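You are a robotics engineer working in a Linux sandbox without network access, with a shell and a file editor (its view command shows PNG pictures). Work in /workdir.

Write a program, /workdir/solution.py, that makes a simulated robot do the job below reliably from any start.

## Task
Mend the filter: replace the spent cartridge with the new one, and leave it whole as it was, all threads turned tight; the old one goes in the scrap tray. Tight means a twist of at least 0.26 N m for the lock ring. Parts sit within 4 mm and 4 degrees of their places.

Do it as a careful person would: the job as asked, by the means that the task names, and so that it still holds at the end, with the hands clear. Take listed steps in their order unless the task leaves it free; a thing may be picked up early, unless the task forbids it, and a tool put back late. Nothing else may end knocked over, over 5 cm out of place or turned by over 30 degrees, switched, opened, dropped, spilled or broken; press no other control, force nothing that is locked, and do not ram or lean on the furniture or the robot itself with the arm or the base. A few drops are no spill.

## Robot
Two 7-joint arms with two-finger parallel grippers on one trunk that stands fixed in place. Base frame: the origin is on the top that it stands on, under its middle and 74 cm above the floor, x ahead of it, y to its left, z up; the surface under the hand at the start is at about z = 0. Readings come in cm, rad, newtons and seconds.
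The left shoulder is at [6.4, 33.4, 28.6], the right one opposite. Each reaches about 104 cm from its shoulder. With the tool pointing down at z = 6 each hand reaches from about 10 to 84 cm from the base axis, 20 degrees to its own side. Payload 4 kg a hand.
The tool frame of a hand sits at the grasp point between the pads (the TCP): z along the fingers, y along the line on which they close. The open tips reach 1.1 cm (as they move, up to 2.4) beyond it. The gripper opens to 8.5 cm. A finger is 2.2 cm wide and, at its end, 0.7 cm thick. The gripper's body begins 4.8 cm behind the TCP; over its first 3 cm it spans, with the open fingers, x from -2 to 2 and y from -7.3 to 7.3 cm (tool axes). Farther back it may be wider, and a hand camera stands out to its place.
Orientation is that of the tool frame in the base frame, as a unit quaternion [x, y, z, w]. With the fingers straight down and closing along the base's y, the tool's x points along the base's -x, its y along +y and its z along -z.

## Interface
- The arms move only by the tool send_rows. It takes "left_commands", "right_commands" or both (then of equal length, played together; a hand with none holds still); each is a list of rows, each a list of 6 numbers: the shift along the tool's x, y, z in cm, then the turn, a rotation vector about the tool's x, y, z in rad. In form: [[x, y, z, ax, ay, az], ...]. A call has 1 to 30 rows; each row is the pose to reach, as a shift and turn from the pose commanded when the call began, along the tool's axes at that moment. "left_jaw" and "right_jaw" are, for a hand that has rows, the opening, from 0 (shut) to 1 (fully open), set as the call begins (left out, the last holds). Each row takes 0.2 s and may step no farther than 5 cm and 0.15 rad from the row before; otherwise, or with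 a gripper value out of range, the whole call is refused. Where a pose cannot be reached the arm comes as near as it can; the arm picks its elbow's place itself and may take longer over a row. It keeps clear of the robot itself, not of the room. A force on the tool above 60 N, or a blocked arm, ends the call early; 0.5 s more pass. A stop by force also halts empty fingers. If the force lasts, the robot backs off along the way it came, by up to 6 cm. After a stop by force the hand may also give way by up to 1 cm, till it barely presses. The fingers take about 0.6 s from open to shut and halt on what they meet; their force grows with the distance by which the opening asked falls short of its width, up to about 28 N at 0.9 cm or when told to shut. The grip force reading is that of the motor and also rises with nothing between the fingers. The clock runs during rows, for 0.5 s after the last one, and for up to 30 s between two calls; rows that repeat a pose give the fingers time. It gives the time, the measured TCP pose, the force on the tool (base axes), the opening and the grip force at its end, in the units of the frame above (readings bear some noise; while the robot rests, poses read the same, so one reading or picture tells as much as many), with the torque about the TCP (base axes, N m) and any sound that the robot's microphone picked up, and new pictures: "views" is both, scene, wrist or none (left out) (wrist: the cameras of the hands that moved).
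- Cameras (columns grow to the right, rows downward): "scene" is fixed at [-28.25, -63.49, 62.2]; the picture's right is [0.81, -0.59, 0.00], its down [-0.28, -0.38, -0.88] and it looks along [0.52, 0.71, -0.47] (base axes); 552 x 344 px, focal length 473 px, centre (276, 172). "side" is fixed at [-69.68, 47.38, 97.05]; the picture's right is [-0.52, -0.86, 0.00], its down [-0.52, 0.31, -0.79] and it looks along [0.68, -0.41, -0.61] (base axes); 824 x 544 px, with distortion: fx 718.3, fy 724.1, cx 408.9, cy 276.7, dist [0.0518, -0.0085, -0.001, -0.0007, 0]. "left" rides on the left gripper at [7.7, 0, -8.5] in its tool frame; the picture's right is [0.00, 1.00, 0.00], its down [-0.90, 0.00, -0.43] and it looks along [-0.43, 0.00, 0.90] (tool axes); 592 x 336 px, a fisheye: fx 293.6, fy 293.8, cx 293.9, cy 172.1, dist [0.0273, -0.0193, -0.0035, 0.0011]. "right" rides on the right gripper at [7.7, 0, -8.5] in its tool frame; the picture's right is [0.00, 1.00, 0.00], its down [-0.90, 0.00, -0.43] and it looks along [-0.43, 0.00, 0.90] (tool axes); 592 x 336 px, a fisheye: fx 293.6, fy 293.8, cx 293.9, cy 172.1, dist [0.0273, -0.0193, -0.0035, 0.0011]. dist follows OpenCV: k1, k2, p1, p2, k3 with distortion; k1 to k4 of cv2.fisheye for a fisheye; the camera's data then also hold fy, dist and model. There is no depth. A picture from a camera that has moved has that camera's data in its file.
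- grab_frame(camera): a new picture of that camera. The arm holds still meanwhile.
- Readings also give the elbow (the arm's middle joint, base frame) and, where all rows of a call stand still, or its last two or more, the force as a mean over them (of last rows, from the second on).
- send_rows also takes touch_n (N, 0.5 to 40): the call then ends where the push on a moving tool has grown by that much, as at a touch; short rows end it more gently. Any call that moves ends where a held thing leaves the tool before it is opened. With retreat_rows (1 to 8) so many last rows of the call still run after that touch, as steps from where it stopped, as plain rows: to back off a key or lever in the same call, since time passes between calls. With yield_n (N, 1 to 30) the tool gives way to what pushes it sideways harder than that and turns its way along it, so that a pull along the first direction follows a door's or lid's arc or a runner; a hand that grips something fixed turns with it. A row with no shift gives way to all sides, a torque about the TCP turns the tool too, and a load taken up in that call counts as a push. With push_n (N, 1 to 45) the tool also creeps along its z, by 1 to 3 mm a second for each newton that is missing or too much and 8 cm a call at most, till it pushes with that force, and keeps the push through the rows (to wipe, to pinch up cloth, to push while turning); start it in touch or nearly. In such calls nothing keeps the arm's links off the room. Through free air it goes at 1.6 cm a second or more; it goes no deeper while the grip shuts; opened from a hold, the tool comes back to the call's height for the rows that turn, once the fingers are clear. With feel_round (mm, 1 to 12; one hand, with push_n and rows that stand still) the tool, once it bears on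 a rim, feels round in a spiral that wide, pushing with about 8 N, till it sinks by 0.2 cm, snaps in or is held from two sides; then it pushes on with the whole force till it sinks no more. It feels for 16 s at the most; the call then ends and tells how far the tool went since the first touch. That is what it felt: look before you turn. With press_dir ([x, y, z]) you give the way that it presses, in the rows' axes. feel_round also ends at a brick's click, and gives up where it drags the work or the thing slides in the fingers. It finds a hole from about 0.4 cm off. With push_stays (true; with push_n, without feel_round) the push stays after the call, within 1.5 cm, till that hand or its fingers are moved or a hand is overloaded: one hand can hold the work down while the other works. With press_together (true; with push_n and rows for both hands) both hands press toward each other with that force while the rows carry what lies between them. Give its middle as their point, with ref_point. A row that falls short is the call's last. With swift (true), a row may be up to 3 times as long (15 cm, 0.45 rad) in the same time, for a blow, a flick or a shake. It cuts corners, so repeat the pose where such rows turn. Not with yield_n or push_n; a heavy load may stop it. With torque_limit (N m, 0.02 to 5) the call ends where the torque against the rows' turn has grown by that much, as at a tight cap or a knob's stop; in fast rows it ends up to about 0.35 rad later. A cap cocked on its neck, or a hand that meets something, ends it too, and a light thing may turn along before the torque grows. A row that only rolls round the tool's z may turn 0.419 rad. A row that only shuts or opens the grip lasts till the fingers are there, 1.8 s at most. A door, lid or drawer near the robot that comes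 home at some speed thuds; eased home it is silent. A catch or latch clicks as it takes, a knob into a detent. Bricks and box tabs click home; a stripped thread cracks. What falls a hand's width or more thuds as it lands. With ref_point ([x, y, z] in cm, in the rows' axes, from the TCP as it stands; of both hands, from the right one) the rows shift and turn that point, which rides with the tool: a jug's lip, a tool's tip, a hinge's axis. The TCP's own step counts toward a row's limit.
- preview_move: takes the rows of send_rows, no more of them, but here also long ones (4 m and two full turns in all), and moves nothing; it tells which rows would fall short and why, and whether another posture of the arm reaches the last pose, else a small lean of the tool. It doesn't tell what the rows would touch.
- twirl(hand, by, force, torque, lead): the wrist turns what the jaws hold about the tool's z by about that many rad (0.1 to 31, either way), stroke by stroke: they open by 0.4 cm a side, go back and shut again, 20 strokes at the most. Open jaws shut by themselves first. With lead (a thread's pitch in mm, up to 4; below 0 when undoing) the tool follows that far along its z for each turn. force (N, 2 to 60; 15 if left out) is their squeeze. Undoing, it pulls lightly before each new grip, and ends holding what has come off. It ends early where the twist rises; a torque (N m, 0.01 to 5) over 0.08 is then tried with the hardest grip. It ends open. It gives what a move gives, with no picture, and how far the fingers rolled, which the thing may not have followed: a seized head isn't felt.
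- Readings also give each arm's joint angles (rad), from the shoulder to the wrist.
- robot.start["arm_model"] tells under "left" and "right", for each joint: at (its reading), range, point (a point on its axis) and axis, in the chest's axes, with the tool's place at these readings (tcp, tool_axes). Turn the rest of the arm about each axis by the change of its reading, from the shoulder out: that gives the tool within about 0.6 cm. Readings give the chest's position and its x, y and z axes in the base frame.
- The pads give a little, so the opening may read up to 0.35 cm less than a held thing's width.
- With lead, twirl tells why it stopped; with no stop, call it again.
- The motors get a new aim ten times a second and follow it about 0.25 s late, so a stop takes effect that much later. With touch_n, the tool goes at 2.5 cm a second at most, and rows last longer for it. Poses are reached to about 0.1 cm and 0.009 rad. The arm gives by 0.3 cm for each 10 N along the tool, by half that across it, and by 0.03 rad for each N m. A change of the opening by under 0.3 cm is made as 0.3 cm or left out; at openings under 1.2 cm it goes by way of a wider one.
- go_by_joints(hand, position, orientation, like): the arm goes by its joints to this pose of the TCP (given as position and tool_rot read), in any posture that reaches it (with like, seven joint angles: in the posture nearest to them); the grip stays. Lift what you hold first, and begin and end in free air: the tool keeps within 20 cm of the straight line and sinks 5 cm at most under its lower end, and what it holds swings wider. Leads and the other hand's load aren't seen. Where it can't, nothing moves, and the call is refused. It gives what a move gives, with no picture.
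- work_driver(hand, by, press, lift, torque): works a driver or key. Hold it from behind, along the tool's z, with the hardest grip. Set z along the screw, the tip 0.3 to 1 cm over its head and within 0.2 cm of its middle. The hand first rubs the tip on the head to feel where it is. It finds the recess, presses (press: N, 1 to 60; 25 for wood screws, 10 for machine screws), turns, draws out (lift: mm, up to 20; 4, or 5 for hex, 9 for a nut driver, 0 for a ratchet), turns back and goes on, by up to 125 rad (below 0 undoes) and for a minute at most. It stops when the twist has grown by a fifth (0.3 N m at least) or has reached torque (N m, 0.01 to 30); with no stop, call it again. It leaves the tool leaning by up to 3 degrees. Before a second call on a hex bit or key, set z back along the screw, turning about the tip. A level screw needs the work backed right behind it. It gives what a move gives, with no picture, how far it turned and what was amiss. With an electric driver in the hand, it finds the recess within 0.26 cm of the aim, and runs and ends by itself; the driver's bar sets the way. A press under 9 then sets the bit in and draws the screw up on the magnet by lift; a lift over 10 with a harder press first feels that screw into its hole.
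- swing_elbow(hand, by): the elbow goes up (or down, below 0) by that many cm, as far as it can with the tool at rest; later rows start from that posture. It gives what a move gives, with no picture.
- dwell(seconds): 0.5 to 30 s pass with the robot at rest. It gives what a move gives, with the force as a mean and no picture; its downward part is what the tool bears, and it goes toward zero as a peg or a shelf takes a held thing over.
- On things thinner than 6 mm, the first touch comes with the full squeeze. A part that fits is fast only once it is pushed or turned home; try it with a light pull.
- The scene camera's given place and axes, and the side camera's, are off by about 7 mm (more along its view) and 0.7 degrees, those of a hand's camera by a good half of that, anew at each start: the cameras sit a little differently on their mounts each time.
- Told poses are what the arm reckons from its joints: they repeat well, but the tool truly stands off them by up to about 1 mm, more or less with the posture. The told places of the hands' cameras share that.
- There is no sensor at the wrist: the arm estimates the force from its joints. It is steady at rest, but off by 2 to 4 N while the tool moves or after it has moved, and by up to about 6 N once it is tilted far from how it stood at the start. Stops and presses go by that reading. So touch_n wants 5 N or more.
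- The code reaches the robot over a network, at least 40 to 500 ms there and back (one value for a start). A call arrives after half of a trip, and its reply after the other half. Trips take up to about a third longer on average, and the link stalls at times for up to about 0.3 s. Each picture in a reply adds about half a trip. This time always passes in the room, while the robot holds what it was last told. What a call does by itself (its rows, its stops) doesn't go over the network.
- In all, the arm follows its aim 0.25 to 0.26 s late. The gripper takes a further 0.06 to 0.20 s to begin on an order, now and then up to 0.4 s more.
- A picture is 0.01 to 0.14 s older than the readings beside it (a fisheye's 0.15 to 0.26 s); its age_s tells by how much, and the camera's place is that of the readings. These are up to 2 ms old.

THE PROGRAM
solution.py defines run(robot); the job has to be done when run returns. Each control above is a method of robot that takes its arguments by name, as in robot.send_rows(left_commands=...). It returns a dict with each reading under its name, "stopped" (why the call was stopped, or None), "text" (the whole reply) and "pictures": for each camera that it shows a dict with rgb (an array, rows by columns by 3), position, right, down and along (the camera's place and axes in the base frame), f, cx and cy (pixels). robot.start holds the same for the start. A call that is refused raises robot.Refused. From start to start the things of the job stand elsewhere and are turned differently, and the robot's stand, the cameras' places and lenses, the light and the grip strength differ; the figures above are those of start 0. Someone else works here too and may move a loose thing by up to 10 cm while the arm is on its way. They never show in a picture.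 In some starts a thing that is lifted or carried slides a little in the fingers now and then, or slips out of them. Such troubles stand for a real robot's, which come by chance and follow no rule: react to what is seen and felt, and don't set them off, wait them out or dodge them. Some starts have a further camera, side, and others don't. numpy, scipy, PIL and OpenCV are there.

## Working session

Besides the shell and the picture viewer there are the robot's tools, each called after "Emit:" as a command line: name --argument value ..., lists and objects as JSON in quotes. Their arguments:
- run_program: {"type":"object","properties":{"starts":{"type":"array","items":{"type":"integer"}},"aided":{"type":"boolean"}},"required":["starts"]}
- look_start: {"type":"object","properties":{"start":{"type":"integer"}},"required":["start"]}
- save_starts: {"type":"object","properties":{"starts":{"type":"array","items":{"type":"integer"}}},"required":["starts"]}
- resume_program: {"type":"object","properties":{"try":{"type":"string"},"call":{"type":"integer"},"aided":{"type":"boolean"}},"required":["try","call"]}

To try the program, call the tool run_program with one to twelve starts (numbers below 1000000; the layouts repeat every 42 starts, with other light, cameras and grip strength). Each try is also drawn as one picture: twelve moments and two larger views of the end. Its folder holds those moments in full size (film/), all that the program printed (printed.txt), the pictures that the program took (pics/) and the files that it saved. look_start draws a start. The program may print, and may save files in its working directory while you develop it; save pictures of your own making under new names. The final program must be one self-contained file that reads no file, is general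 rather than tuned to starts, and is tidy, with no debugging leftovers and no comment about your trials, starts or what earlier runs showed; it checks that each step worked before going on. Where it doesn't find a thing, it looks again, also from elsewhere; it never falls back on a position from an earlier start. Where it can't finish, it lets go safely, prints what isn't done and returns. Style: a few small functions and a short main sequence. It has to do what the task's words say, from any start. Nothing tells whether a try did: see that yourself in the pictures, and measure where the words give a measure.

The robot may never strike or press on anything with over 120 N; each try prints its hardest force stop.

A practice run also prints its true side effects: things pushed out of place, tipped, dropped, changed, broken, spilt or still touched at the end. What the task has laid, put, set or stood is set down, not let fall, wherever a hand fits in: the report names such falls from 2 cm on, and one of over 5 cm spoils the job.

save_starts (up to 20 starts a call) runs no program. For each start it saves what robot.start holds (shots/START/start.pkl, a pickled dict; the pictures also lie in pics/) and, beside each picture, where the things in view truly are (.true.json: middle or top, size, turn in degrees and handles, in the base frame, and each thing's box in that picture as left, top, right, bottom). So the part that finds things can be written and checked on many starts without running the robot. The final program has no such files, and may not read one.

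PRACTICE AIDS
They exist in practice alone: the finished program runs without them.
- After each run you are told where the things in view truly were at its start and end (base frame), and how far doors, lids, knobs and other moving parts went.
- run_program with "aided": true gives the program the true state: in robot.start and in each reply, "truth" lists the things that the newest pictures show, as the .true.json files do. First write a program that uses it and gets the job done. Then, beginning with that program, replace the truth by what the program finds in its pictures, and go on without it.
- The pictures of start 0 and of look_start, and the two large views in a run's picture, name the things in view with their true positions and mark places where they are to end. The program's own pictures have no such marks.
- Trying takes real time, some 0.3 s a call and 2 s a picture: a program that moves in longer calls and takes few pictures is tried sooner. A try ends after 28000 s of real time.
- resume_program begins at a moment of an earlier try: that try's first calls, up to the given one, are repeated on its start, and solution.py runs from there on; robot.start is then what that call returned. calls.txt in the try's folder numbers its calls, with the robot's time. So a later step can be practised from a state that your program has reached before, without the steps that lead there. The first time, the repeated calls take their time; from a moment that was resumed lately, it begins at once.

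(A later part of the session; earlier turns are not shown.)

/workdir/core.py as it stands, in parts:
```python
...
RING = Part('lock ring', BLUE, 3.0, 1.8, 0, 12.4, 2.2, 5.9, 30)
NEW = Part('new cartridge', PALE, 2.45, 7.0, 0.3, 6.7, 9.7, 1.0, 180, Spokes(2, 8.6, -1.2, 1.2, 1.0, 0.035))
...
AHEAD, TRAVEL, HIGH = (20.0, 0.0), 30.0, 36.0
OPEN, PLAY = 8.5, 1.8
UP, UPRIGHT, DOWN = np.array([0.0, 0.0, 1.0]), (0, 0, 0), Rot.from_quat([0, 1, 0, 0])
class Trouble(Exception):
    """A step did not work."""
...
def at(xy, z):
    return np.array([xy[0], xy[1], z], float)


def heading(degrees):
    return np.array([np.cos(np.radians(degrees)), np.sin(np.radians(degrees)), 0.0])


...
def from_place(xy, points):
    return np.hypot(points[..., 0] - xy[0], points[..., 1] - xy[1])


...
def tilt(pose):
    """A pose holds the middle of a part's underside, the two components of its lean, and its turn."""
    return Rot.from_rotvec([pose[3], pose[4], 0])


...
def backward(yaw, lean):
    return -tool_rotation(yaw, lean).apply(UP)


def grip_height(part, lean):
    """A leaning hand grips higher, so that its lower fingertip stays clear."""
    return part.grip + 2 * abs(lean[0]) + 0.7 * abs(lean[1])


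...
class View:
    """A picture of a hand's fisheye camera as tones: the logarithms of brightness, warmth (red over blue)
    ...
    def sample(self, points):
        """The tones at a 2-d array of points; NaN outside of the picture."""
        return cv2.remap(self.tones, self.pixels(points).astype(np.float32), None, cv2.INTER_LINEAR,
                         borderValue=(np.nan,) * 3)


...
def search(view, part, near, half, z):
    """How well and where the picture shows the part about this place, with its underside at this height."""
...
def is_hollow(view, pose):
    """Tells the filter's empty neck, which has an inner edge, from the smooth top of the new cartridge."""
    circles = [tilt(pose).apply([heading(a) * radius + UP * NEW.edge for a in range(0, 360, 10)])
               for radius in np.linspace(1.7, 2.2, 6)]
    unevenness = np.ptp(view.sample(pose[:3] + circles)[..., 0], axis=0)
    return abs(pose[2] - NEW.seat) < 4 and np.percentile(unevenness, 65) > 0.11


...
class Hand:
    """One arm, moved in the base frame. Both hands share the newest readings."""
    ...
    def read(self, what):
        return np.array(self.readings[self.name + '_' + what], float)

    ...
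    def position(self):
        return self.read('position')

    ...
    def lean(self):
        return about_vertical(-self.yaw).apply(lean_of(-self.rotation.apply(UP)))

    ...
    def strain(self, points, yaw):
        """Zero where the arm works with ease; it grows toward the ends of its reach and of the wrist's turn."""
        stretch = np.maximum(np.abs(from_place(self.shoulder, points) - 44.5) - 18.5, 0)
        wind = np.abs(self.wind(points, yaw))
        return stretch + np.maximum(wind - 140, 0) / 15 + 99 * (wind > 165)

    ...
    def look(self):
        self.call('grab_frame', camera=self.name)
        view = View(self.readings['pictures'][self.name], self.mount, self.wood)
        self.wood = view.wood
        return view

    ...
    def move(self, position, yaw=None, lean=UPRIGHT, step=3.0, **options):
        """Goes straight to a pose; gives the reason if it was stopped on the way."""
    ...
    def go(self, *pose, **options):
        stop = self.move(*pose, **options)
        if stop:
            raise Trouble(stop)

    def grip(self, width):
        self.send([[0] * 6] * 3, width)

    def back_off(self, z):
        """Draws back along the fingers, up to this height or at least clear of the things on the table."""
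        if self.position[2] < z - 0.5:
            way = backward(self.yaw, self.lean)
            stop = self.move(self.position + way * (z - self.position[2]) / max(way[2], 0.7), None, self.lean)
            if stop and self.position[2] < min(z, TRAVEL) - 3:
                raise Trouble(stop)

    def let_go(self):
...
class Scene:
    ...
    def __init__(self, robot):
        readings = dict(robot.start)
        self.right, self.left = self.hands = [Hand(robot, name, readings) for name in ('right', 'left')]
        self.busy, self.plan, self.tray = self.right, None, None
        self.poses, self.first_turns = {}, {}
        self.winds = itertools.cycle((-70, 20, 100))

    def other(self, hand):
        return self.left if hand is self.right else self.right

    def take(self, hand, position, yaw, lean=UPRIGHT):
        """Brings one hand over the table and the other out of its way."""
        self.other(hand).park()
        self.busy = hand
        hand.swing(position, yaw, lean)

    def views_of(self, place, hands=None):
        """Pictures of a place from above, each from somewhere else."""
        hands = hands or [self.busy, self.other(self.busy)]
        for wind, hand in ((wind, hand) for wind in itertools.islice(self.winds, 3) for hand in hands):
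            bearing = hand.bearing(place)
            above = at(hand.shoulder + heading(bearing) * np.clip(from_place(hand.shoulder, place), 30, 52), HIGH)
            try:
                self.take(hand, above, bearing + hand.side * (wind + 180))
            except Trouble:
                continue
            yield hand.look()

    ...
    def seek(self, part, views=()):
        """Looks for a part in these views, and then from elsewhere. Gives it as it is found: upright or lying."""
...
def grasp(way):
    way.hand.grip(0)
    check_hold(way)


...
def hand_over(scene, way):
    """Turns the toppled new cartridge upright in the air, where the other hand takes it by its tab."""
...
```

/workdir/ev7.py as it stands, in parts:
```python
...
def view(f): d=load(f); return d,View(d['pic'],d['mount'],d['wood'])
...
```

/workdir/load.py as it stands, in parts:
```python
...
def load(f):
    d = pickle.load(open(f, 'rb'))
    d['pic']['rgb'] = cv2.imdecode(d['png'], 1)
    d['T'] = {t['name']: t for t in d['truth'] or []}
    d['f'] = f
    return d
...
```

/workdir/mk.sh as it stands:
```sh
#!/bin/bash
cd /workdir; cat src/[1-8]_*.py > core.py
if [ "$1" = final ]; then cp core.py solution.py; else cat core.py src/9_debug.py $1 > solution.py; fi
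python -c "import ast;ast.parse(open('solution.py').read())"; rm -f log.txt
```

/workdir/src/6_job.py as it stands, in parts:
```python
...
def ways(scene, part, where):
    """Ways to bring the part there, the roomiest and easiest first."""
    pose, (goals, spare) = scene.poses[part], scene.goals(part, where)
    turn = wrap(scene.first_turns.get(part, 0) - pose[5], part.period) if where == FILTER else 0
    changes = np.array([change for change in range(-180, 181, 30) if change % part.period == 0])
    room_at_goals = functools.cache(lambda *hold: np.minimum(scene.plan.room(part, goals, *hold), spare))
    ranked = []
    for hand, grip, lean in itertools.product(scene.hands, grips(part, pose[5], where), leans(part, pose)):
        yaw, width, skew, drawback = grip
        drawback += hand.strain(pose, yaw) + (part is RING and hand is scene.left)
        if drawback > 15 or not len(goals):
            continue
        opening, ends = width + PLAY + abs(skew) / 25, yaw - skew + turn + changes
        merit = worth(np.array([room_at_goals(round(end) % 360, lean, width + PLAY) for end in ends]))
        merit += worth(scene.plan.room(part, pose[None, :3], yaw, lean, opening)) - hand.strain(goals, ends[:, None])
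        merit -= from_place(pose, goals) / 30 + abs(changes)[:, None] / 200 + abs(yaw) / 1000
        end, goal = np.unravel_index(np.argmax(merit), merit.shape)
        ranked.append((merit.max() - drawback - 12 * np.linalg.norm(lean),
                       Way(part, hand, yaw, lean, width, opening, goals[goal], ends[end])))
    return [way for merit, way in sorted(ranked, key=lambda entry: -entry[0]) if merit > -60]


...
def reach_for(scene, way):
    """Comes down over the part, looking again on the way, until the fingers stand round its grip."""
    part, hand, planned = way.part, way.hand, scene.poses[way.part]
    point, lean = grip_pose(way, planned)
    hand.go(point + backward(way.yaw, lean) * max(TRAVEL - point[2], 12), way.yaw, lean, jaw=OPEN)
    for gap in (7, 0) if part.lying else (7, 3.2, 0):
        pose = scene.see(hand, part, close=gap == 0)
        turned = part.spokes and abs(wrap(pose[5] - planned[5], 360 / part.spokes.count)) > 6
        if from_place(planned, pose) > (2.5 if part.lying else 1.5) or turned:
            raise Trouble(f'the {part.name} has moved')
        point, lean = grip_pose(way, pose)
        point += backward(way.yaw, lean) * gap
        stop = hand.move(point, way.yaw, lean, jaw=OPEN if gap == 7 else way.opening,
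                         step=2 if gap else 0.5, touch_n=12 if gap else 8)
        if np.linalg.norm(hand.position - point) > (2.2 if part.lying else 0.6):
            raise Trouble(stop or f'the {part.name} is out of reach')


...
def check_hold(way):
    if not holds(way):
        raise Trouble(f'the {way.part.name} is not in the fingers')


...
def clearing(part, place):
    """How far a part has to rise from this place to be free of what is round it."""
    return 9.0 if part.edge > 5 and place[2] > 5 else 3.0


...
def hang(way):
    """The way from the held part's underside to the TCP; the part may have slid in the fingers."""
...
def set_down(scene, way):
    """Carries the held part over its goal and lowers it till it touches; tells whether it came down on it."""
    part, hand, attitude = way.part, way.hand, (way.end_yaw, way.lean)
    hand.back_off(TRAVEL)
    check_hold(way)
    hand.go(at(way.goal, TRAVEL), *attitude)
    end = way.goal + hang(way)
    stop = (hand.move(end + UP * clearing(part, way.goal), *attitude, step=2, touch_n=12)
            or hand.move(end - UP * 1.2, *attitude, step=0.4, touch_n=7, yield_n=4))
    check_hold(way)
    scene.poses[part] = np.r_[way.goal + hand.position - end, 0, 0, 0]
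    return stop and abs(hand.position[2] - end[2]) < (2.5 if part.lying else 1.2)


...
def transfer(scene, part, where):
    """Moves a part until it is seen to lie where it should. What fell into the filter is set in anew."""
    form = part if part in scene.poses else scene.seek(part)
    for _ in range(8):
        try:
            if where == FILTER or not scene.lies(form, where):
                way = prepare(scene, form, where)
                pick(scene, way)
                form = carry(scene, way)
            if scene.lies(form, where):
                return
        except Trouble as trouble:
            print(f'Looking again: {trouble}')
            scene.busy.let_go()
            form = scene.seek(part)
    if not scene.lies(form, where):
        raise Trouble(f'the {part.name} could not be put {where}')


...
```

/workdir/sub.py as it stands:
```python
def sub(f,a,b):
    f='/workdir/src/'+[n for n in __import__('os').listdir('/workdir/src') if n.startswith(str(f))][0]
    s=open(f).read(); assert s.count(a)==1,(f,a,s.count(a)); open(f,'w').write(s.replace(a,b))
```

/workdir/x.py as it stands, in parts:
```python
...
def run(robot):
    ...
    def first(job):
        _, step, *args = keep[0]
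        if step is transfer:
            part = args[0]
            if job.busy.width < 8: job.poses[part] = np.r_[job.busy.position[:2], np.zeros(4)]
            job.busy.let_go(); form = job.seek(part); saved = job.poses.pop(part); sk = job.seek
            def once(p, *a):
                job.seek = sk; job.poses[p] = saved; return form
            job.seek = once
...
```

View /workdir/m.png

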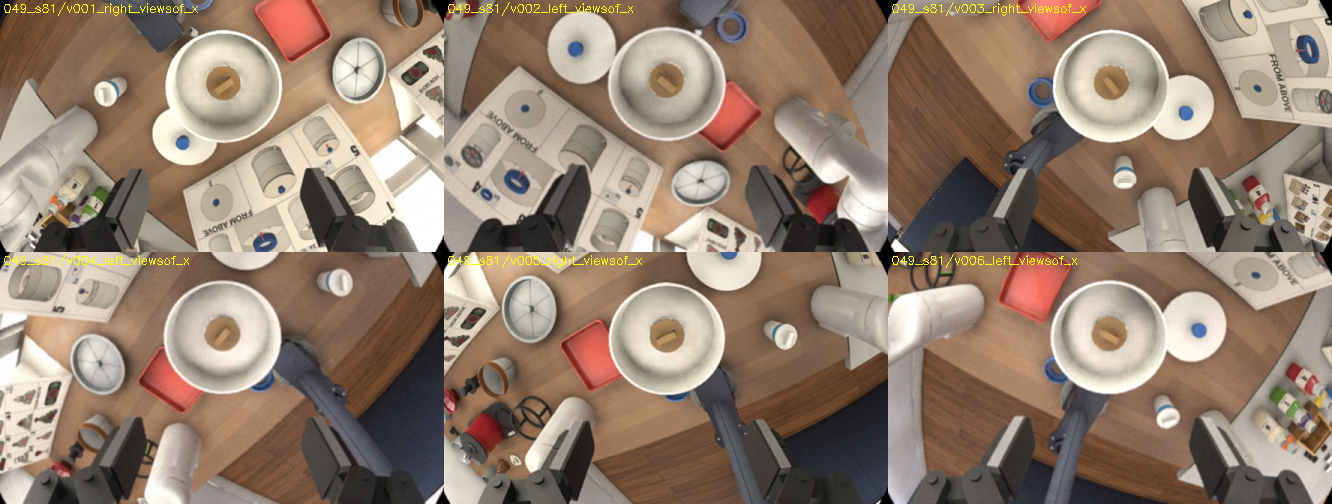

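```bash
cd /workdir && cat > t2.py <<'E'
import sys; from load import *; from core import *
from multiprocessing import Pool
np.set_printoptions(precision=2,suppress=True)
def one(f):
    d=load(f); t=d['T'].get('lock ring')
    if not t or 'hang' in f or t['centre'][2]>1.5: return
    v=View(d['pic'],d['mount'],d['wood']); c=np.array(t['centre'])+[0,0,0.9]
    if np.linalg.norm(v.eye-c)<30: return
    pts=np.array([[c+heading(a)*r for a in range(0,360,10)] for r in (2.1,2.35,2.6)])
    tone=v.sample(pts)
    if np.isnan(tone).any(): return
    m=np.median(tone.reshape(-1,3),0)
    if (tone[...,1]<-0.3).mean()<0.95: return
    s,g=search(v,RING,c,6,0)
    return f[5:],t['tilt'],m,s
if __name__=='__main__':
    fs=sorted(glob.glob('runs/04[189]*/v*.pkl')+glob.glob('runs/039*/v*.pkl'))
    R=[r for r in Pool(8).map(one,fs) if r]
    for flip in (0,1):
        Q=[r for r in R if (r[1]>90)==flip]; M=np.array([r[2] for r in Q]); S=np.array([r[3] for r in Q])
        print(flip,len(Q)); print(np.percentile(M,[0,5,25,50,75,95,100],axis=0).T); print(np.percentile(S,[0,5,25,50,75,95,100]))
        for r in sorted(Q,key=lambda r:r[3])[:8]: print(r)
E
nproc; time python t2.py
```

```text
2
0 354
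[[-0.99 -0.46 -0.03  0.08  0.22  0.41  0.75]
 [-1.4  -1.34 -1.26 -1.17 -1.05 -0.37 -0.32]
 [-0.07 -0.06 -0.02  0.    0.03  0.06  0.1 ]]
[0.   0.01 0.35 0.69 0.79 0.83 0.85]
('041_start74/v037_right_see_spe.pkl', 0, array([ 0.48, -0.33, -0.06], dtype=float32), np.float64(0.0004594055471382129))
('041_start75/v040_left_see_new.pkl', 0, array([ 0.13, -0.32, -0.06], dtype=float32), np.float64(0.00046647056543088145))
('041_start69/v033_right_viewsof_x.pkl', 0, array([ 0.17, -0.33, -0.05], dtype=float32), np.float64(0.0005414651431918495))
('039_start55/v035_right_viewsof_x.pkl', 0, array([ 0.24, -0.34, -0.06], dtype=float32), np.float64(0.0006134996267420965))
('048_start90/v035_right_see_spe.pkl', 0, array([-0.96, -0.35, -0.03], dtype=float32), np.float64(0.0006540149699697992))
('039_start55/v037_right_see_spe.pkl', 0, array([ 0.22, -0.37, -0.07], dtype=float32), np.float64(0.0007603991744834579))
('048_start93/v035_right_see_spe.pkl', 0, array([ 0.33, -0.36, -0.06], dtype=float32), np.float64(0.0008157817123547031))
('048_start90/v036_right_see_spe.pkl', 0, array([-0.52, -0.36, -0.03], dtype=float32), np.float64(0.0008978702333181023))
1 12
[[-0.54 -0.46 -0.26 -0.18 -0.02  0.3   0.36]
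 [-1.25 -1.21 -1.06 -0.96 -0.74 -0.47 -0.38]
 [-0.04 -0.    0.06  0.09  0.11  0.11  0.11]]
[0.05 0.08 0.13 0.31 0.52 0.65 0.66]
('049_start81/v005_right_viewsof_x.pkl', 180, array([ 0.36, -0.38, -0.04], dtype=float32), np.float64(0.04936135083263738))
('049_start81/v004_left_viewsof_x.pkl', 180, array([ 0.24, -0.54,  0.03], dtype=float32), np.float64(0.09645163685955524))
('048_start81/v036_left_viewsof_x.pkl', 180, array([-0.03, -0.73,  0.11], dtype=float32), np.float64(0.12831421526378903))
('049_start81/v006_left_viewsof_x.pkl', 180, array([-0.26, -0.9 ,  0.06], dtype=float32), np.float64(0.13250262299623944))
('049_start81/v002_left_viewsof_x.pkl', 180, array([-0.12, -0.74,  0.11], dtype=float32), np.float64(0.1325739684083171))
('048_start81/v035_right_viewsof_x.pkl', 180, array([-0.  , -0.83,  0.11], dtype=float32), np.float64(0.19463725398507456))
('048_start81/v032_right_viewsof_x.pkl', 180, array([-0.25, -1.02,  0.11], dtype=float32), np.float64(0.4226118663317147))
('048_start81/v037_right_viewsof_x.pkl', 180, array([-0.14, -1.04,  0.09], dtype=float32), np.float64(0.48193045124320444))
real	0m13.755s
user	0m19.314s
sys	0m3.457s
```

```bash
cd /workdir && sed -i "s/^STEPS\[3\] = .*/STEPS[3] = ('x', lambda s: transfer(s, RING, ASIDE))/" x.py && ./mk.sh x.py
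```

```text
(no output)
```

Emit:
resume_program --try "048_start81" --call 98 --aided true

```text
start 81: the program ran to its end; ended at 353 s after 178 calls; force stops 0; side effects: none; picture: runs/050_start81/film.png
truly, at the start (base frame, cm): new cartridge middle [5.7, -17.0, 4.3], turned -41.0 degrees; grit sieve middle [16.5, 3.0, 16.6], turned -90.0 degrees; filter lid middle [16.5, 3.0, 18.9], turned -90.0 degrees; scrap top [16.5, 19.5, 0.4], turned -90.0 degrees; leaflet middle [45.4, -2.9, 13.3], turned -90.0 degrees; water filter middle [15.0, 3.0, 8.6], turned -90.0 degrees
truly, at the end (base frame, cm): new cartridge middle [5.7, -17.0, 4.3], turned -41.0 degrees; grit sieve middle [33.1, 27.9, 1.0], turned -90.0 degrees; filter lid middle [23.9, -13.0, 2.0], turned -90.0 degrees; lock ring middle [2.2, 7.5, 0.9], turned -115.0 degrees; spent cartridge middle [16.5, 3.0, 11.0], turned -90.0 degrees; scrap top [16.5, 19.5, 0.4], turned -90.0 degrees; juice bottle middle [31.5, -46.5, 6.4], turned -90.0 degrees; juice bottle middle [31.5, -55.0, 6.4], turned -90.0 degrees; leaflet middle [47.9, 57.0, 13.3], turned -90.0 degrees; juice bottle middle [23.5, -46.5, 6.4], turned -90.0 degrees; juice bottle middle [23.5, -55.0, 6.4], turned -90.0 degrees; pusher middle [28.0, 56.0, 4.5], turned -90.0 degrees; strainer basket middle [25.0, 44.5, 3.7], turned -90.0 degrees; juice bottle middle [15.5, -46.5, 6.4], turned -90.0 degrees; juice bottle middle [15.5, -55.0, 6.4], turned -90.0 degrees
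 7   7   7
  5   3   1   0  -1  -1  -1   0   1   3   5   6   8   9   9   9
  4   2   0  -1  -3  -3  -3  -1   0   2   4   6   8   9   9   7
  3   1  -1  -3  -4  -5  -4  -3  -1   1   3   5   7   9   8   6
  3   1  -1  -3  -5  -7  -5  -3  -1   1   3   5   7   9   7   5
  3   1  -1  -3  -4  -5  -4  -3  -1   1   3   5   7   8   7   5
  4   2   0  -1  -3  -3  -3  -1   0   2   4   6   8   8   6   4
  5   3   1   0  -1  -1  -1   0   1   3   5   6   8   8   6   4
  6   4   3   2   1   1   1   2   3   4   6   7   9   8   6   4
  7   6   5   4   3   3   3   4   5   6   7   9  10   8   6   4
r -225 s0  -5.2/-0.9  -4.5/ 0.3  -6.3/-1.6  -3.8/ 1.8  -6.8/-3.7  -4.9/-1.6  -5.9/ 0.1
r -195 s0  -6.4/-2.1  -5.8/-0.7  -5.7/-3.2  -5.9/ 1.1  -5.9/-3.9  -5.0/-1.8  -6.4/-2.2
r -165 s0  -4.9/-0.4  -5.9/ 0.5  -4.5/-1.3  -6.4/ 1.8  -3.7/-3.3  -4.7/ 0.7  -6.3/-1.4
r -135 s0 *-4.5/ 0.7  -5.9/ 1.3 *-2.8/ 0.3  -5.9/ 2.0 *-1.6/-1.3 *-4.5/ 1.6  -6.1/-1.3
r -105 s0 *-5.4/ 0.3  -6.8/ 0.3 *-3.6/ 0.6  -5.7/ 0.5  -1.6/ 0.8 *-4.8/ 1.8 *-4.5/-2.7
r -75 s0 *-4.8/ 1.0  -6.3/ 0.4 *-3.1/ 1.7  -6.0/-1.7 *-1.9/ 2.5  -5.9/ 1.8 *-4.5/-1.3
r -45 s0  -5.2/ 1.6  -6.3/-1.3  -4.5/ 3.4  -6.8/-3.7  -3.8/ 4.6  -5.9/ 2.3  -4.9/ 1.4
r -15 s0  -6.4/ 1.3  -5.7/-1.7  -5.8/ 3.1  -5.9/-4.3  -5.9/ 5.1  -6.4/ 1.4  -5.0/ 1.6
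r 15 s0  -4.9/ 1.4  -4.5/-1.3  -5.9/ 3.0  -3.7/-3.3  -6.4/ 4.2  -6.3/ 0.6  -4.7/ 2.2
r 45 s0  -5.0/ 0.7  -5.7/ 0.3  -5.9/ 1.3 *-4.9/-1.3  -5.9/ 2.0  -5.4/-1.3  -4.5/ 1.6
r 75 s1  -5.0/ 0.3  -6.5/ 0.6  -4.1/ 0.3  -5.6/ 0.8  -3.6/ 0.5  -5.8/-2.7  -5.5/ 1.8
l -75 s1 *-4.8/ 1.0  -6.3/ 0.4  -3.1/ 1.7  -6.0/-1.7  -1.9/ 2.5  -5.9/ 1.8 *-4.5/-1.3
l -45 s0  -5.2/ 1.6  -6.3/-1.3  -4.5/ 3.4  -6.8/-3.7  -3.8/ 4.6  -5.9/ 2.3  -4.9/ 1.4
l -15 s0  -6.4/ 1.3  -5.7/-1.7  -5.8/ 3.1  -5.9/-4.3  -5.9/ 5.1  -6.4/ 1.4  -5.0/ 1.6
l 15 s0  -4.9/ 1.4  -4.5/-1.3  -5.9/ 3.0  -3.7/-3.3  -6.4/ 4.2  -6.3/ 0.6  -4.7/ 2.2
l 45 s0  -5.0/ 0.7  -5.7/ 0.3  -5.9/ 1.3  -4.9/-1.3  -5.9/ 2.0  -5.4/-1.3  -4.5/ 1.6
l 75 s0  -5.0/ 0.3  -6.5/ 0.6  -4.1/ 0.3  -5.6/ 0.8  -3.6/ 0.5  -5.8/-2.7  -5.5/ 1.8
l 105 s0  -4.8/ 1.0  -5.3/ 1.7  -6.3/ 0.4  -4.8/ 2.5  -6.0/-1.7  -4.5/-1.3  -5.2/ 1.8
l 135 s0  -5.2/-0.9  -4.5/ 0.3  -6.3/-1.6  -3.8/ 1.8  -6.8/-3.7  -4.9/-1.6  -5.9/ 0.1
l 165 s0  -6.4/-2.1  -5.8/-0.7  -5.7/-3.2  -5.9/ 1.1  -5.9/-3.9  -5.0/-1.8  -6.4/-2.2
l 195 s0  -4.9/-0.4  -5.9/ 0.5  -4.5/-1.3  -6.4/ 1.8  -3.7/-3.3  -4.7/ 0.7  -6.3/-1.4
l 225 s0 *-4.5/ 0.7  -5.9/ 1.3  -2.8/ 0.3  -5.9/ 2.0  -1.6/-1.3 *-4.5/ 1.6  -6.1/-1.3
The filter is mended.
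```

```bash
cd /workdir && rm -rf src_ctx7 && cp -r src src_ctx7 && python - <<'E'
from sub import sub
# ---- back_off
sub(4,'''        """Draws back along the fingers, up to this height or at least clear of the things on the table."""
        if self.position[2] < z - 0.5:
            way = backward(self.yaw, self.lean)
            stop = self.move(self.position + way * (z - self.position[2]) / max(way[2], 0.7), None, self.lean)
            if stop and self.position[2] < min(z, TRAVEL) - 3:
                raise Trouble(stop)
''','''        """Draws back along the fingers, or else straight up, to this height or at least clear of the things."""
        for way in (backward(self.yaw, self.lean), UP):
            rise = z - self.position[2]
            stop = rise > 0.5 and self.move(self.position + way * rise / max(way[2], 0.7), None, self.lean)
            if not stop or self.position[2] > min(z, TRAVEL) - 3:
                return
        raise Trouble(stop)
''')
# ---- views
sub(5,'''        """Pictures of a place from above, each from somewhere else."""
        hands = hands or [self.busy, self.other(self.busy)]
        for wind, hand in ((wind, hand) for wind in itertools.islice(self.winds, 3) for hand in hands):
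            bearing = hand.bearing(place)
            above = at(hand.shoulder + heading(bearing) * np.clip(from_place(hand.shoulder, place), 30, 52), HIGH)
            try:
                self.take(hand, above, bearing + hand.side * (wind + 180))
''','''        """Pictures of a place, first from above it and then from all round."""
        hands = hands or [self.busy, self.other(self.busy)]
        spots = [place[:3]] * 2 + [place[:3] + heading(angle) * 15 for angle in (135, -135, -45, 45, 180, 0)]
        for spot, hand in itertools.product(spots, hands):
            bearing = hand.bearing(spot)
            above = at(hand.shoulder + heading(bearing) * np.clip(from_place(hand.shoulder, spot), 30, 52), HIGH)
            try:
                self.take(hand, above, bearing + hand.side * (next(self.winds) + 180))
''')
# ---- snags
sub(5,"self.poses, self.first_turns = {}, {}","self.poses, self.first_turns, self.snags = {}, {}, []")
sub(6,'''        drawback += hand.strain(pose, yaw) + (part is RING and hand is scene.left)
''','''        drawback += hand.strain(pose, yaw) + (part is RING and hand is scene.left)
        drawback += 7 * sum(snag.hand is hand and abs(snag.yaw - yaw) < 20 for snag in scene.snags)
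''')
sub(6,'''    """Ways to bring the part there, the roomiest and easiest first."""''','''    """Ways to bring the part there: the roomiest and easiest first, and those that have snagged last."""''')
sub(6,'''> (2.2 if part.lying else 0.6):
            raise''','''> (2.2 if part.lying else 0.6):
            scene.snags.append(way)
            raise''')
sub(6,'''    form = part if part in scene.poses else scene.seek(part)
''','''    form, scene.snags = part if part in scene.poses else scene.seek(part), []
''')
# ---- false touches
sub(6,'''    stop = (hand.move(end + UP * clearing(part, way.goal), *attitude, step=2, touch_n=12)
            or hand.move(end - UP * 1.2, *attitude, step=0.4, touch_n=7, yield_n=4))
    check_hold(way)
''','''    stop = hand.move(end + UP * clearing(part, way.goal), *attitude, step=2, touch_n=12)
    for _ in range(0 if stop else 3):
        check_hold(way)
        stop = hand.move(end - UP * 1.2, *attitude, step=0.4, touch_n=7, yield_n=4)
        if hand.position[2] < end[2] + slack:
            break
    check_hold(way)
''')
sub(6,"    return stop and abs(hand.position[2] - end[2]) < (2.5 if part.lying else 1.2)","    return stop and abs(hand.position[2] - end[2]) < slack")
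sub(6,"    end = way.goal + hang(way)\n","    end, slack = way.goal + hang(way), 2.5 if part.lying else 1.2\n")
E
grep -n "slack" src/6_job.py; ./mk.sh && python res2.py 048_start81 262 '[3]' > x.py && sed -i 's/if job.busy.width < 8: job.poses/job.poses/' x.py && ./mk.sh x.py
```

```text
161:    end, slack = way.goal + hang(way), 2.5 if part.lying else 1.2
166:        if hand.position[2] < end[2] + slack:
170:    return stop and abs(hand.position[2] - end[2]) < slack
```

Emit:
resume_program --try "048_start81" --call 98 --aided true

```text
start 81: the program ran to its end; ended at 787 s after 198 calls; force stops 0; side effects: none; picture: runs/051_start81/film.png
truly, at the start (base frame, cm): new cartridge middle [5.7, -17.0, 4.3], turned -41.0 degrees; grit sieve middle [16.5, 3.0, 16.6], turned -90.0 degrees; filter lid middle [16.5, 3.0, 18.9], turned -90.0 degrees; scrap top [16.5, 19.5, 0.4], turned -90.0 degrees; leaflet middle [45.4, -2.9, 13.3], turned -90.0 degrees; water filter middle [15.0, 3.0, 8.6], turned -90.0 degrees
truly, at the end (base frame, cm): new cartridge middle [5.7, -17.0, 4.3], turned -41.0 degrees; grit sieve middle [33.1, 27.9, 1.0], turned -90.0 degrees; filter lid middle [23.9, -13.0, 2.0], turned -90.0 degrees; lock ring middle [2.3, 7.7, 0.9], turned -116.0 degrees; spent cartridge middle [16.5, 3.0, 11.0], turned -90.0 degrees; scrap top [16.5, 19.5, 0.4], turned -90.0 degrees; juice bottle middle [31.5, -46.5, 6.4], turned -90.0 degrees; juice bottle middle [31.5, -55.0, 6.4], turned -90.0 degrees; leaflet middle [47.9, 57.0, 13.3], turned -90.0 degrees; juice bottle middle [23.5, -46.5, 6.4], turned -90.0 degrees; juice bottle middle [23.5, -55.0, 6.4], turned -90.0 degrees; pusher middle [28.0, 56.0, 4.5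], turned -90.0 degrees; strainer basket middle [25.0, 44.5, 3.7], turned -90.0 degrees; juice bottle middle [15.5, -46.5, 6.4], turned -90.0 degrees; juice bottle middle [15.5, -55.0, 6.4], turned -90.0 degrees
Looking again: stopped in row 9 (right hand): the force on the tool changed by as much as was asked; the commanded pose now lies on the row's line, as far along as the tool got
Looking again: the pose is out of reach
Looking again: the pose is out of reach
Looking again: the pose is out of reach
Looking again: the pose is out of reach
Looking again: the pose is out of reach
Looking again: the pose is out of reach
Looking again: the pose is out of reach
Stopped: the lock ring could not be put aside. Not done: undo the lock ring
```

```bash
cd /workdir && cut -c1-170 $(ls -d runs/* | tail -1)/log.txt
```

```text
 271.3   v001 loc [2.39 7.68 0.  ] tilt 0 turn 0 err [0.19 0.18 0.  ] tilt 180 yaw -115.0 
 277.7 WAY lock ring aside right yaw -135 -135 pitch 0,-0.4 w 5.9 goal [-5. 14.  0.] room -1.4 previews 1
 279.9   v002 loc [2.55 7.56 0.  ] tilt 0 turn 0 err [0.35 0.06 0.  ] tilt 180 yaw -115.0 
 287.1   stop send_rows right [ 6.23 11.32 14.89] w 8.48 stopped in row 9 (right hand): the force on the tool changed by as much as was asked; the  
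 293.6   v003 loc [2.38 7.6  0.  ] tilt 0 turn 0 err [0.18 0.1  0.  ] tilt 180 yaw -115.0 
 306.9 WAY lock ring aside right yaw -75 -45 pitch 0,-0.4 w 5.9 goal [-1. 14.  0.] room -1.9 previews 3
 309.5   v004 loc [2.35 7.54 0.  ] tilt 0 turn 0 err [0.15 0.04 0.  ] tilt 180 yaw -115.0 
 319.1   v005 loc [2.27 7.5  0.  ] tilt 0 turn 0 err [ 0.07 -0.    0.  ] tilt 180 yaw -115.0 
 322.0   v006 loc [2.29 7.49 0.  ] tilt 0 turn 0 err [ 0.09 -0.01  0.  ] tilt 180 yaw -115.0 
 327.4   LETGO right [2.31 7.49 3.2 ] w 6.01 force 26.1
 328.8   stop send_rows right [2.3  7.54 2.48] w 6.01 stopped in row 4 (right hand): the force on the tool changed by as much as was asked; the  
 359.9   v008 loc [2.39 7.62 0.  ] tilt 0 turn 0 err [0.09 0.12 0.  ] tilt 180 yaw -115.0 
 373.2 WAY lock ring aside right yaw -75 -45 pitch 0,-0.4 w 5.9 goal [-1. 14.  0.] room -1.8 previews 3
 376.0   v009 loc [2.42 7.57 0.  ] tilt 0 turn 0 err [0.12 0.07 0.  ] tilt 180 yaw -115.0 
 385.5   v010 loc [2.33 7.55 0.  ] tilt 0 turn 0 err [0.03 0.05 0.  ] tilt 180 yaw -115.0 
 388.4   v011 loc [2.34 7.51 0.  ] tilt 0 turn 0 err [0.04 0.01 0.  ] tilt 180 yaw -115.0 
 393.8   LETGO right [2.35 7.56 3.09] w 6.01 force 25.7
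 395.2   stop send_rows right [2.34 7.65 2.45] w 6.01 stopped in row 4 (right hand): the force on the tool changed by as much as was asked; the  
 427.6   v013 loc [2.52 7.71 0.  ] tilt 0 turn 0 err [0.22 0.11 0.  ] tilt 180 yaw -115.0 
 441.0 WAY lock ring aside right yaw -75 -45 pitch 0,-0.4 w 5.9 goal [-1. 14.  0.] room -1.8 previews 3
 443.9   v014 loc [2.47 7.66 0.  ] tilt 0 turn 0 err [0.17 0.06 0.  ] tilt 180 yaw -115.0 
 453.4   v015 loc [2.4  7.64 0.  ] tilt 0 turn 0 err [0.1  0.04 0.  ] tilt 180 yaw -115.0 
 456.2   v016 loc [2.39 7.63 0.  ] tilt 0 turn 0 err [0.09 0.03 0.  ] tilt 180 yaw -115.0 
 461.7   LETGO right [2.4  7.61 3.41] w 6.01 force 25.9
 463.1   stop send_rows right [2.38 7.65 2.47] w 6.01 stopped in row 4 (right hand): the force on the tool changed by as much as was asked; the  
 495.8   v018 loc [2.53 7.69 0.  ] tilt 0 turn 0 err [ 0.13 -0.01  0.  ] tilt 180 yaw -115.0 
 509.1 WAY lock ring aside right yaw -75 -45 pitch 0,-0.4 w 5.9 goal [-1. 14.  0.] room -1.8 previews 3
 511.8   v019 loc [2.48 7.66 0.  ] tilt 0 turn 0 err [ 0.08 -0.04  0.  ] tilt 180 yaw -115.0 
 521.2   v020 loc [2.42 7.63 0.  ] tilt 0 turn 0 err [ 0.02 -0.07  0.  ] tilt 180 yaw -115.0 
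 524.0   v021 loc [2.41 7.63 0.  ] tilt 0 turn 0 err [ 0.01 -0.07  0.  ] tilt 180 yaw -115.0 
 529.5   LETGO right [2.37 7.61 3.35] w 6.01 force 25.5
 530.9   stop send_rows right [2.36 7.65 2.47] w 6.01 stopped in row 4 (right hand): the force on the tool changed by as much as was asked; the  
 574.5   v024 loc [2.46 7.72 0.  ] tilt 0 turn 0 err [0.16 0.02 0.  ] tilt 180 yaw -115.0 
 587.9 WAY lock ring aside right yaw -75 -45 pitch 0,-0.4 w 5.9 goal [-1. 14.  0.] room -1.8 previews 3
 590.7   v025 loc [2.46 7.71 0.  ] tilt 0 turn 0 err [0.16 0.01 0.  ] tilt 180 yaw -115.0 
 600.3   v026 loc [2.41 7.67 0.  ] tilt 0 turn 0 err [ 0.11 -0.03  0.  ] tilt 180 yaw -115.0 
 603.2   v027 loc [2.38 7.66 0.  ] tilt 0 turn 0 err [ 0.08 -0.04  0.  ] tilt 180 yaw -115.0 
 608.6   LETGO right [2.41 7.66 3.39] w 6.01 force 25.6
 610.1   stop send_rows right [2.4  7.7  2.55] w 6.01 stopped in row 4 (right hand): the force on the tool changed by as much as was asked; the  
 642.4   v029 loc [2.48 7.81 0.  ] tilt 0 turn 0 err [0.08 0.11 0.  ] tilt 180 yaw -115.0 
 655.9 WAY lock ring aside right yaw -75 -45 pitch 0,-0.4 w 5.9 goal [-1. 14.  0.] room -1.7 previews 3
 658.7   v030 loc [2.44 7.75 0.  ] tilt 0 turn 0 err [0.04 0.05 0.  ] tilt 180 yaw -115.0 
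 668.4   v031 loc [2.43 7.72 0.  ] tilt 0 turn 0 err [0.03 0.02 0.  ] tilt 180 yaw -115.0 
 671.1   v032 loc [2.4  7.73 0.  ] tilt 0 turn 0 err [0.   0.03 0.  ] tilt 180 yaw -115.0 
 676.7   LETGO right [2.38 7.79 3.7 ] w 6.01 force 25.9
 678.3   stop send_rows right [2.34 7.79 2.43] w 6.01 stopped in row 5 (right hand): the force on the tool changed by as much as was asked; the  
 711.0   v034 loc [2.47 7.82 0.  ] tilt 0 turn 0 err [0.17 0.12 0.  ] tilt 180 yaw -116.0 
 724.2 WAY lock ring aside right yaw -75 -45 pitch 0,-0.4 w 5.9 goal [-1. 14.  0.] room -1.7 previews 3
 727.0   v035 loc [2.46 7.77 0.  ] tilt 0 turn 0 err [0.16 0.07 0.  ] tilt 180 yaw -116.0 
 736.6   v036 loc [2.4  7.71 0.  ] tilt 0 turn 0 err [0.1  0.01 0.  ] tilt 180 yaw -116.0 
 739.5   v037 loc [2.37 7.71 0.  ] tilt 0 turn 0 err [0.07 0.01 0.  ] tilt 180 yaw -116.0 
 745.4   LETGO right [2.31 7.72 3.47] w 6.01 force 25.8
 746.8   stop send_rows right [2.36 7.66 2.49] w 6.01 stopped in row 4 (right hand): the force on the tool changed by as much as was asked; the  
 779.0   v039 loc [2.42 7.77 0.  ] tilt 0 turn 0 err [0.12 0.07 0.  ] tilt 180 yaw -116.0 
```

```bash
cd /workdir && python - <<'E'
from sub import sub
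sub(6,'''    hand.go(hand.position + UP * clearing(way.part, pose), None, hand.lean, step=0.5, touch_n=12)
''','''    out = UP if pose[2] > 5 else backward(hand.yaw, hand.lean)
    hand.go(hand.position + out * clearing(way.part, pose), None, hand.lean, step=0.5, touch_n=12)
''')
sub(6,'''def put_back(scene, way, source):''','''def turn_over(scene, way):
    """Holds the upturned ring out to the side, where the other hand takes it from its top."""
    holder, taker = way.hand, scene.other(way.hand)
    holder.back_off(HIGH)
    holder.go(at(AHEAD, HIGH), holder.side * 180)
    holder.go(np.array(MEETING), holder.side * 270, (0, way.lean[1] - np.pi / 2, 0))
    check_hold(way)
    out, attitude = heading(taker.side * 90), (taker.side * 180, (taker.side * np.pi / 2, 0, 0))
    point = holder.position + out * (grip_height(RING, way.lean) + RING.grip - RING.edge)
    taker.go(point + out * 8, *attitude)
    taker.go(point, *attitude, step=0.5, touch_n=12)
    return take_over(scene, way._replace(hand=taker, yaw=taker.side * 100, lean=UPRIGHT, end_yaw=taker.side * 100))


def put_back(scene, way, source):''')
sub(6,'''            grasp(onward)
            holder.grip(OPEN)
            holder.move(holder.position + backward(holder.yaw, holder.lean) * 10, None, holder.lean)
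            scene.busy = taker
            return onward
''','''            return take_over(scene, onward)
''')
sub(6,'''def hand_over(scene, way):''','''def take_over(scene, way):
    """Shuts the fingers on the part that the other hand holds, and draws that hand away."""
    grasp(way)
    scene.busy, holder = way.hand, scene.other(way.hand)
    holder.grip(OPEN)
    holder.move(holder.position + backward(holder.yaw, holder.lean) * 10, None, holder.lean)
    return way


def turn_upright(scene, way):''')
sub(6,'''            way = hand_over(scene, way)
''','''            way = turn_upright(scene, way)
        elif way.part is RING and way.goal[2] > 5 and is_upturned(way):
            way = turn_over(scene, way)
''')
sub(6,'''def set_down(scene, way):''','''def is_upturned(way):
    return is_hollow(way.hand.look(), RING, np.r_[way.hand.position - hang(way), 0, 0])


def set_down(scene, way):''')
sub(6,"    way.hand.move(at(way.hand.position, TRAVEL), None, way.hand.lean)","    way.hand.move(at(way.hand.position, max(way.hand.position[2], TRAVEL)), None, way.hand.lean)")
sub(1,"AHEAD, TRAVEL, HIGH = (20.0, 0.0), 30.0, 36.0","AHEAD, MEETING, TRAVEL, HIGH = (20.0, 0.0), (30.0, 0.0, 50.0), 30.0, 36.0")
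sub(2,'''def is_hollow(view, pose):
    """Tells the filter's empty neck, which has an inner edge, from the smooth top of the new cartridge."""
    circles = [tilt(pose).apply([heading(a) * radius + UP * NEW.edge for a in range(0, 360, 10)])
               for radius in np.linspace(1.7, 2.2, 6)]
    unevenness = np.ptp(view.sample(pose[:3] + circles)[..., 0], axis=0)
    return abs(pose[2] - NEW.seat) < 4 and np.percentile(unevenness, 65) > 0.11
''','''def is_hollow(view, part, pose):
    """Whether an inner edge shows where the part's top is smooth, as on an upturned ring or the empty neck."""
    circles = [tilt(pose).apply([heading(a) * radius + UP * part.edge for a in range(0, 360, 10)])
               for radius in part.radius - np.linspace(0.25, 0.75, 6)]
    return np.percentile(np.ptp(view.sample(pose[:3] + circles)[..., 0], axis=0), 65) > 0.11
''')
sub(2,"if part is NEW and is_hollow(view, pose):","if part is NEW and abs(pose[2] - NEW.seat) < 4 and is_hollow(view, NEW, pose):")
E
./mk.sh && python res2.py 048_start81 262 '[3,6,7]' > x.py && sed -i 's/if job.busy.width < 8: job.poses/job.poses/' x.py && ./mk.sh x.py
```

```text
(no output)
```

Emit:
resume_program --try "048_start81" --call 98 --aided true

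```text
start 81: the program ran to its end; ended at 360 s after 41 calls; force stops 0; side effects: none; picture: runs/052_start81/film.png
truly, at the start (base frame, cm): new cartridge middle [5.7, -17.0, 4.3], turned -41.0 degrees; grit sieve middle [16.5, 3.0, 16.6], turned -90.0 degrees; filter lid middle [16.5, 3.0, 18.9], turned -90.0 degrees; scrap top [16.5, 19.5, 0.4], turned -90.0 degrees; leaflet middle [45.4, -2.9, 13.3], turned -90.0 degrees; water filter middle [15.0, 3.0, 8.6], turned -90.0 degrees
truly, at the end (base frame, cm): new cartridge middle [5.7, -17.0, 4.3], turned -41.0 degrees; grit sieve middle [33.1, 27.9, 1.0], turned -90.0 degrees; filter lid middle [23.9, -13.0, 2.0], turned -90.0 degrees; lock ring middle [-1.0, 14.0, 0.9], turned -85.0 degrees; spent cartridge middle [16.5, 3.0, 11.0], turned -90.0 degrees; scrap top [16.5, 19.5, 0.4], turned -90.0 degrees; juice beaker middle [-2.0, 44.5, 3.5], turned -90.0 degrees; scrap tray middle [16.5, 19.5, 1.3], turned -90.0 degrees; water filter middle [15.0, 3.0, 8.6], turned -90.0 degrees; wiper frame middle [11.0, 44.5, 3.0], turned -90.0 degrees; leaflet middle [47.9, 57.0, 13.3], turned -90.0 degrees; pusher middle [28.0, 56.0, 4.5], turned -90.0 degrees; strainer basket middle [25.0, 44.5, 3.7], turned -90.0 degrees; froth sieve middle [-2.0, 54.6, 1.4], turned -90.0 degrees
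Looking again: stopped in row 9 (right hand): the force on the tool changed by as much as was asked; the commanded pose now lies on the row's line, as far along as the tool got
Looking again: the pose is out of reach
Stopped: the pose is out of reach. Not done: put the lock ring on; turn the lock ring tight
```

```bash
cd /workdir && cut -c1-170 $(ls -d runs/* | tail -1)/log.txt | head -70
```

```text
 271.3   v001 loc [2.39 7.68 0.  ] tilt 0 turn 0 err [0.19 0.18 0.  ] tilt 180 yaw -115.0 
 277.7 WAY lock ring aside right yaw -135 -135 pitch 0,-0.4 w 5.9 goal [-5. 14.  0.] room -1.4 previews 1
 279.9   v002 loc [2.35 7.52 0.  ] tilt 0 turn 0 err [0.15 0.02 0.  ] tilt 180 yaw -115.0 
 287.1   stop send_rows right [ 5.9  11.31 14.79] w 8.48 stopped in row 9 (right hand): the force on the tool changed by as much as was asked; the  
 296.2   v003 loc [2.37 7.6  0.  ] tilt 0 turn 0 err [0.17 0.1  0.  ] tilt 180 yaw -115.0 
 309.7 WAY lock ring aside right yaw -75 -45 pitch 0,-0.4 w 5.9 goal [-1. 14.  0.] room -1.9 previews 3
 312.5   v004 loc [2.33 7.55 0.  ] tilt 0 turn 0 err [0.13 0.05 0.  ] tilt 180 yaw -115.0 
 321.9   v005 loc [2.28 7.45 0.  ] tilt 0 turn 0 err [ 0.08 -0.05  0.  ] tilt 180 yaw -115.0 
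 324.7   v006 loc [2.29 7.49 0.  ] tilt 0 turn 0 err [ 0.09 -0.01  0.  ] tilt 180 yaw -115.0 
 335.8   hang loc used [0. 0. 0.] true [-0.06  0.04  0.04] 180
 349.2   stop send_rows right [-0.98 13.99  2.47] w 6.01 stopped in row 10 (right hand): the force on the tool changed by as much as was asked; the 
 353.7   v008 loc [-0.95 13.96  0.  ] tilt 0 turn 0 err [ 0.05 -0.04  0.  ] tilt 180 yaw -85.0 
```

```bash
cd /workdir && tail -14 runs/052_start81/calls.txt; cat >> x.py <<'E'
_c2 = Hand.call
def _c3(self, method, **o):
    s = _c2(self, method, **o)
    if self.readings['time'] > 335 and method == 'send_rows': print('%.0f' % self.readings['time'], self.position, 'yaw %.0f' % self.yaw, self.lean, 'elbow', self.read('elbow'), self.read('joint angles'), self.readings['text'].split('\n')[0][:260])
    return s
Hand.call = _c3
E
./mk.sh x.py
```

```text
126 335.8 s send_rows
127 335.9 s grab_frame
128 346.7 s send_rows
129 349.2 s send_rows
130 350.6 s send_rows
131 352.1 s send_rows
132 353.7 s send_rows
133 353.8 s grab_frame
134 355.9 s send_rows
135 356.7 s send_rows
136 357.4 s send_rows
137 358.2 s send_rows
138 359.0 s send_rows
139 359.7 s send_rows
```

Emit:
resume_program --try "048_start81" --call 98 --aided true

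```text
start 81: the program ran to its end; ended at 357 s after 41 calls; force stops 0; side effects: none; picture: runs/053_start81/film.png
truly, at the start (base frame, cm): new cartridge middle [5.7, -17.0, 4.3], turned -41.0 degrees; grit sieve middle [16.5, 3.0, 16.6], turned -90.0 degrees; filter lid middle [16.5, 3.0, 18.9], turned -90.0 degrees; scrap top [16.5, 19.5, 0.4], turned -90.0 degrees; leaflet middle [45.4, -2.9, 13.3], turned -90.0 degrees; water filter middle [15.0, 3.0, 8.6], turned -90.0 degrees
truly, at the end (base frame, cm): new cartridge middle [5.7, -17.0, 4.3], turned -41.0 degrees; grit sieve middle [33.1, 27.9, 1.0], turned -90.0 degrees; filter lid middle [23.9, -13.0, 2.0], turned -90.0 degrees; lock ring middle [-1.0, 13.9, 0.9], turned -86.0 degrees; spent cartridge middle [16.5, 3.0, 11.0], turned -90.0 degrees; scrap top [16.5, 19.5, 0.4], turned -90.0 degrees; juice beaker middle [-2.0, 44.5, 3.5], turned -90.0 degrees; scrap tray middle [16.5, 19.5, 1.3], turned -90.0 degrees; water filter middle [15.0, 3.0, 8.6], turned -90.0 degrees; wiper frame middle [11.0, 44.5, 3.0], turned -90.0 degrees; leaflet middle [47.9, 57.0, 13.3], turned -90.0 degrees; pusher middle [28.0, 56.0, 4.5], turned -90.0 degrees; strainer basket middle [25.0, 44.5, 3.7], turned -90.0 degrees; froth sieve middle [-2.0, 54.6, 1.4], turned -90.0 degrees
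Looking again: stopped in row 9 (right hand): the force on the tool changed by as much as was asked; the commanded pose now lies on the row's line, as far along as the tool got
343 [-0.96 13.99  5.47] yaw -45 [-0.  -0.4  0. ] elbow [ 0.6   0.3  53.81] [ 1.75  0.93 -0.17  1.34  0.34  1.26  0.31] time: 343.2
346 [-0.99 14.03  2.6 ] yaw -45 [-0.  -0.4  0. ] elbow [ 0.3   1.4  52.19] [ 1.75  0.98 -0.17  1.35  0.35  1.21  0.3 ] time: 345.6
347 [-0.99 14.03  2.59] yaw -45 [-0.  -0.4  0. ] elbow [ 0.3   1.4  52.19] [ 1.75  0.98 -0.17  1.35  0.35  1.21  0.3 ] time: 347.0
349 [-3.14 16.11  9.6 ] yaw -45 [-0.  -0.4  0. ] elbow [ 0.1   0.09 53.91] [ 1.76  0.93 -0.22  1.19  0.34  1.42  0.31] time: 348.6
350 [-3.14 16.11  9.59] yaw -45 [-0.  -0.4  0. ] elbow [ 0.1   0.09 53.91] [ 1.76  0.93 -0.22  1.19  0.34  1.42  0.31] time: 350.1
353 [-7.89 20.85 25.57] yaw -45 [-0.  -0.4  0. ] elbow [-1.21  2.   50.7 ] [ 1.79  1.02 -0.56  0.51  0.6   2.05  0.34] time: 353.3
354 [-7.88 20.86 25.55] yaw -45 [-0.  -0.4  0. ] elbow [-1.29  2.1  50.68] [ 1.79  1.02 -0.56  0.51  0.6   2.05  0.34] time: 354.1
Looking again: the pose is out of reach
355 [-7.88 20.86 25.55] yaw -45 [-0.  -0.4  0. ] elbow [-1.29  2.1  50.68] [ 1.79  1.02 -0.56  0.51  0.6   2.05  0.34] time: 354.9
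356 [-7.88 20.86 25.55] yaw -45 [-0.  -0.4  0. ] elbow [-1.31  1.99 50.72] [ 1.79  1.02 -0.56  0.51  0.6   2.05  0.34] time: 355.6
Stopped: the pose is out of reach. Not done: put the lock ring on; turn the lock ring tight
356 [-7.88 20.86 25.55] yaw -45 [-0.  -0.4  0. ] elbow [-1.31  2.1  50.7 ] [ 1.79  1.02 -0.56  0.51  0.6   2.05  0.34] time: 356.4
357 [-7.88 20.86 25.55] yaw -45 [-0.  -0.4  0. ] elbow [-1.31  2.1  50.7 ] [ 1.79  1.02 -0.56  0.51  0.6   2.05  0.34] time: 357.1
```

```bash
cd /workdir && python - <<'E'
from sub import sub
sub(4,"if not stop or self.position[2] > min(z, TRAVEL) - 3:","if not stop or self.position[2] > min(z - 3, CLEAR):")
sub(1,"AHEAD, MEETING, TRAVEL, HIGH = (20.0, 0.0), (30.0, 0.0, 50.0), 30.0, 36.0","AHEAD, MEETING = np.array([20.0, 0.0, 36.0]), np.array([30.0, 0.0, 50.0])\nCLEAR, TRAVEL, HIGH = 23.0, 30.0, 36.0")
s=open('src/6_job.py').read().replace("at(AHEAD, HIGH)","AHEAD").replace("np.array(MEETING)","MEETING"); open('src/6_job.py','w').write(s)
E
grep -n AHEAD src/*.py; ./mk.sh && python res2.py 048_start81 262 '[3,6,7]' > x.py && sed -i 's/if job.busy.width < 8: job.poses/job.poses/' x.py && ./mk.sh x.py
```

```text
src/1_head.py:56:AHEAD, MEETING = np.array([20.0, 0.0, 36.0]), np.array([30.0, 0.0, 50.0])
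src/5_scene.py:39:        self.take(hand, np.array([AHEAD[0], hand.side * 17, 42]), 0, (0, 0.44, 0))
src/5_scene.py:41:        for view in itertools.chain([overview], self.views_of(at(AHEAD, 0), [hand])):
src/5_scene.py:42:            lid = recognise(view, LID, AHEAD, 25, LID.seat)
src/6_job.py:192:    holder.go(AHEAD, holder.side * 180)
src/6_job.py:193:    holder.go(at((AHEAD[0], holder.side * -10), HIGH), holder.side * 250, (0, way.lean[1] - np.pi / 2, 0))
src/6_job.py:211:    holder.go(AHEAD, holder.side * 180)
```

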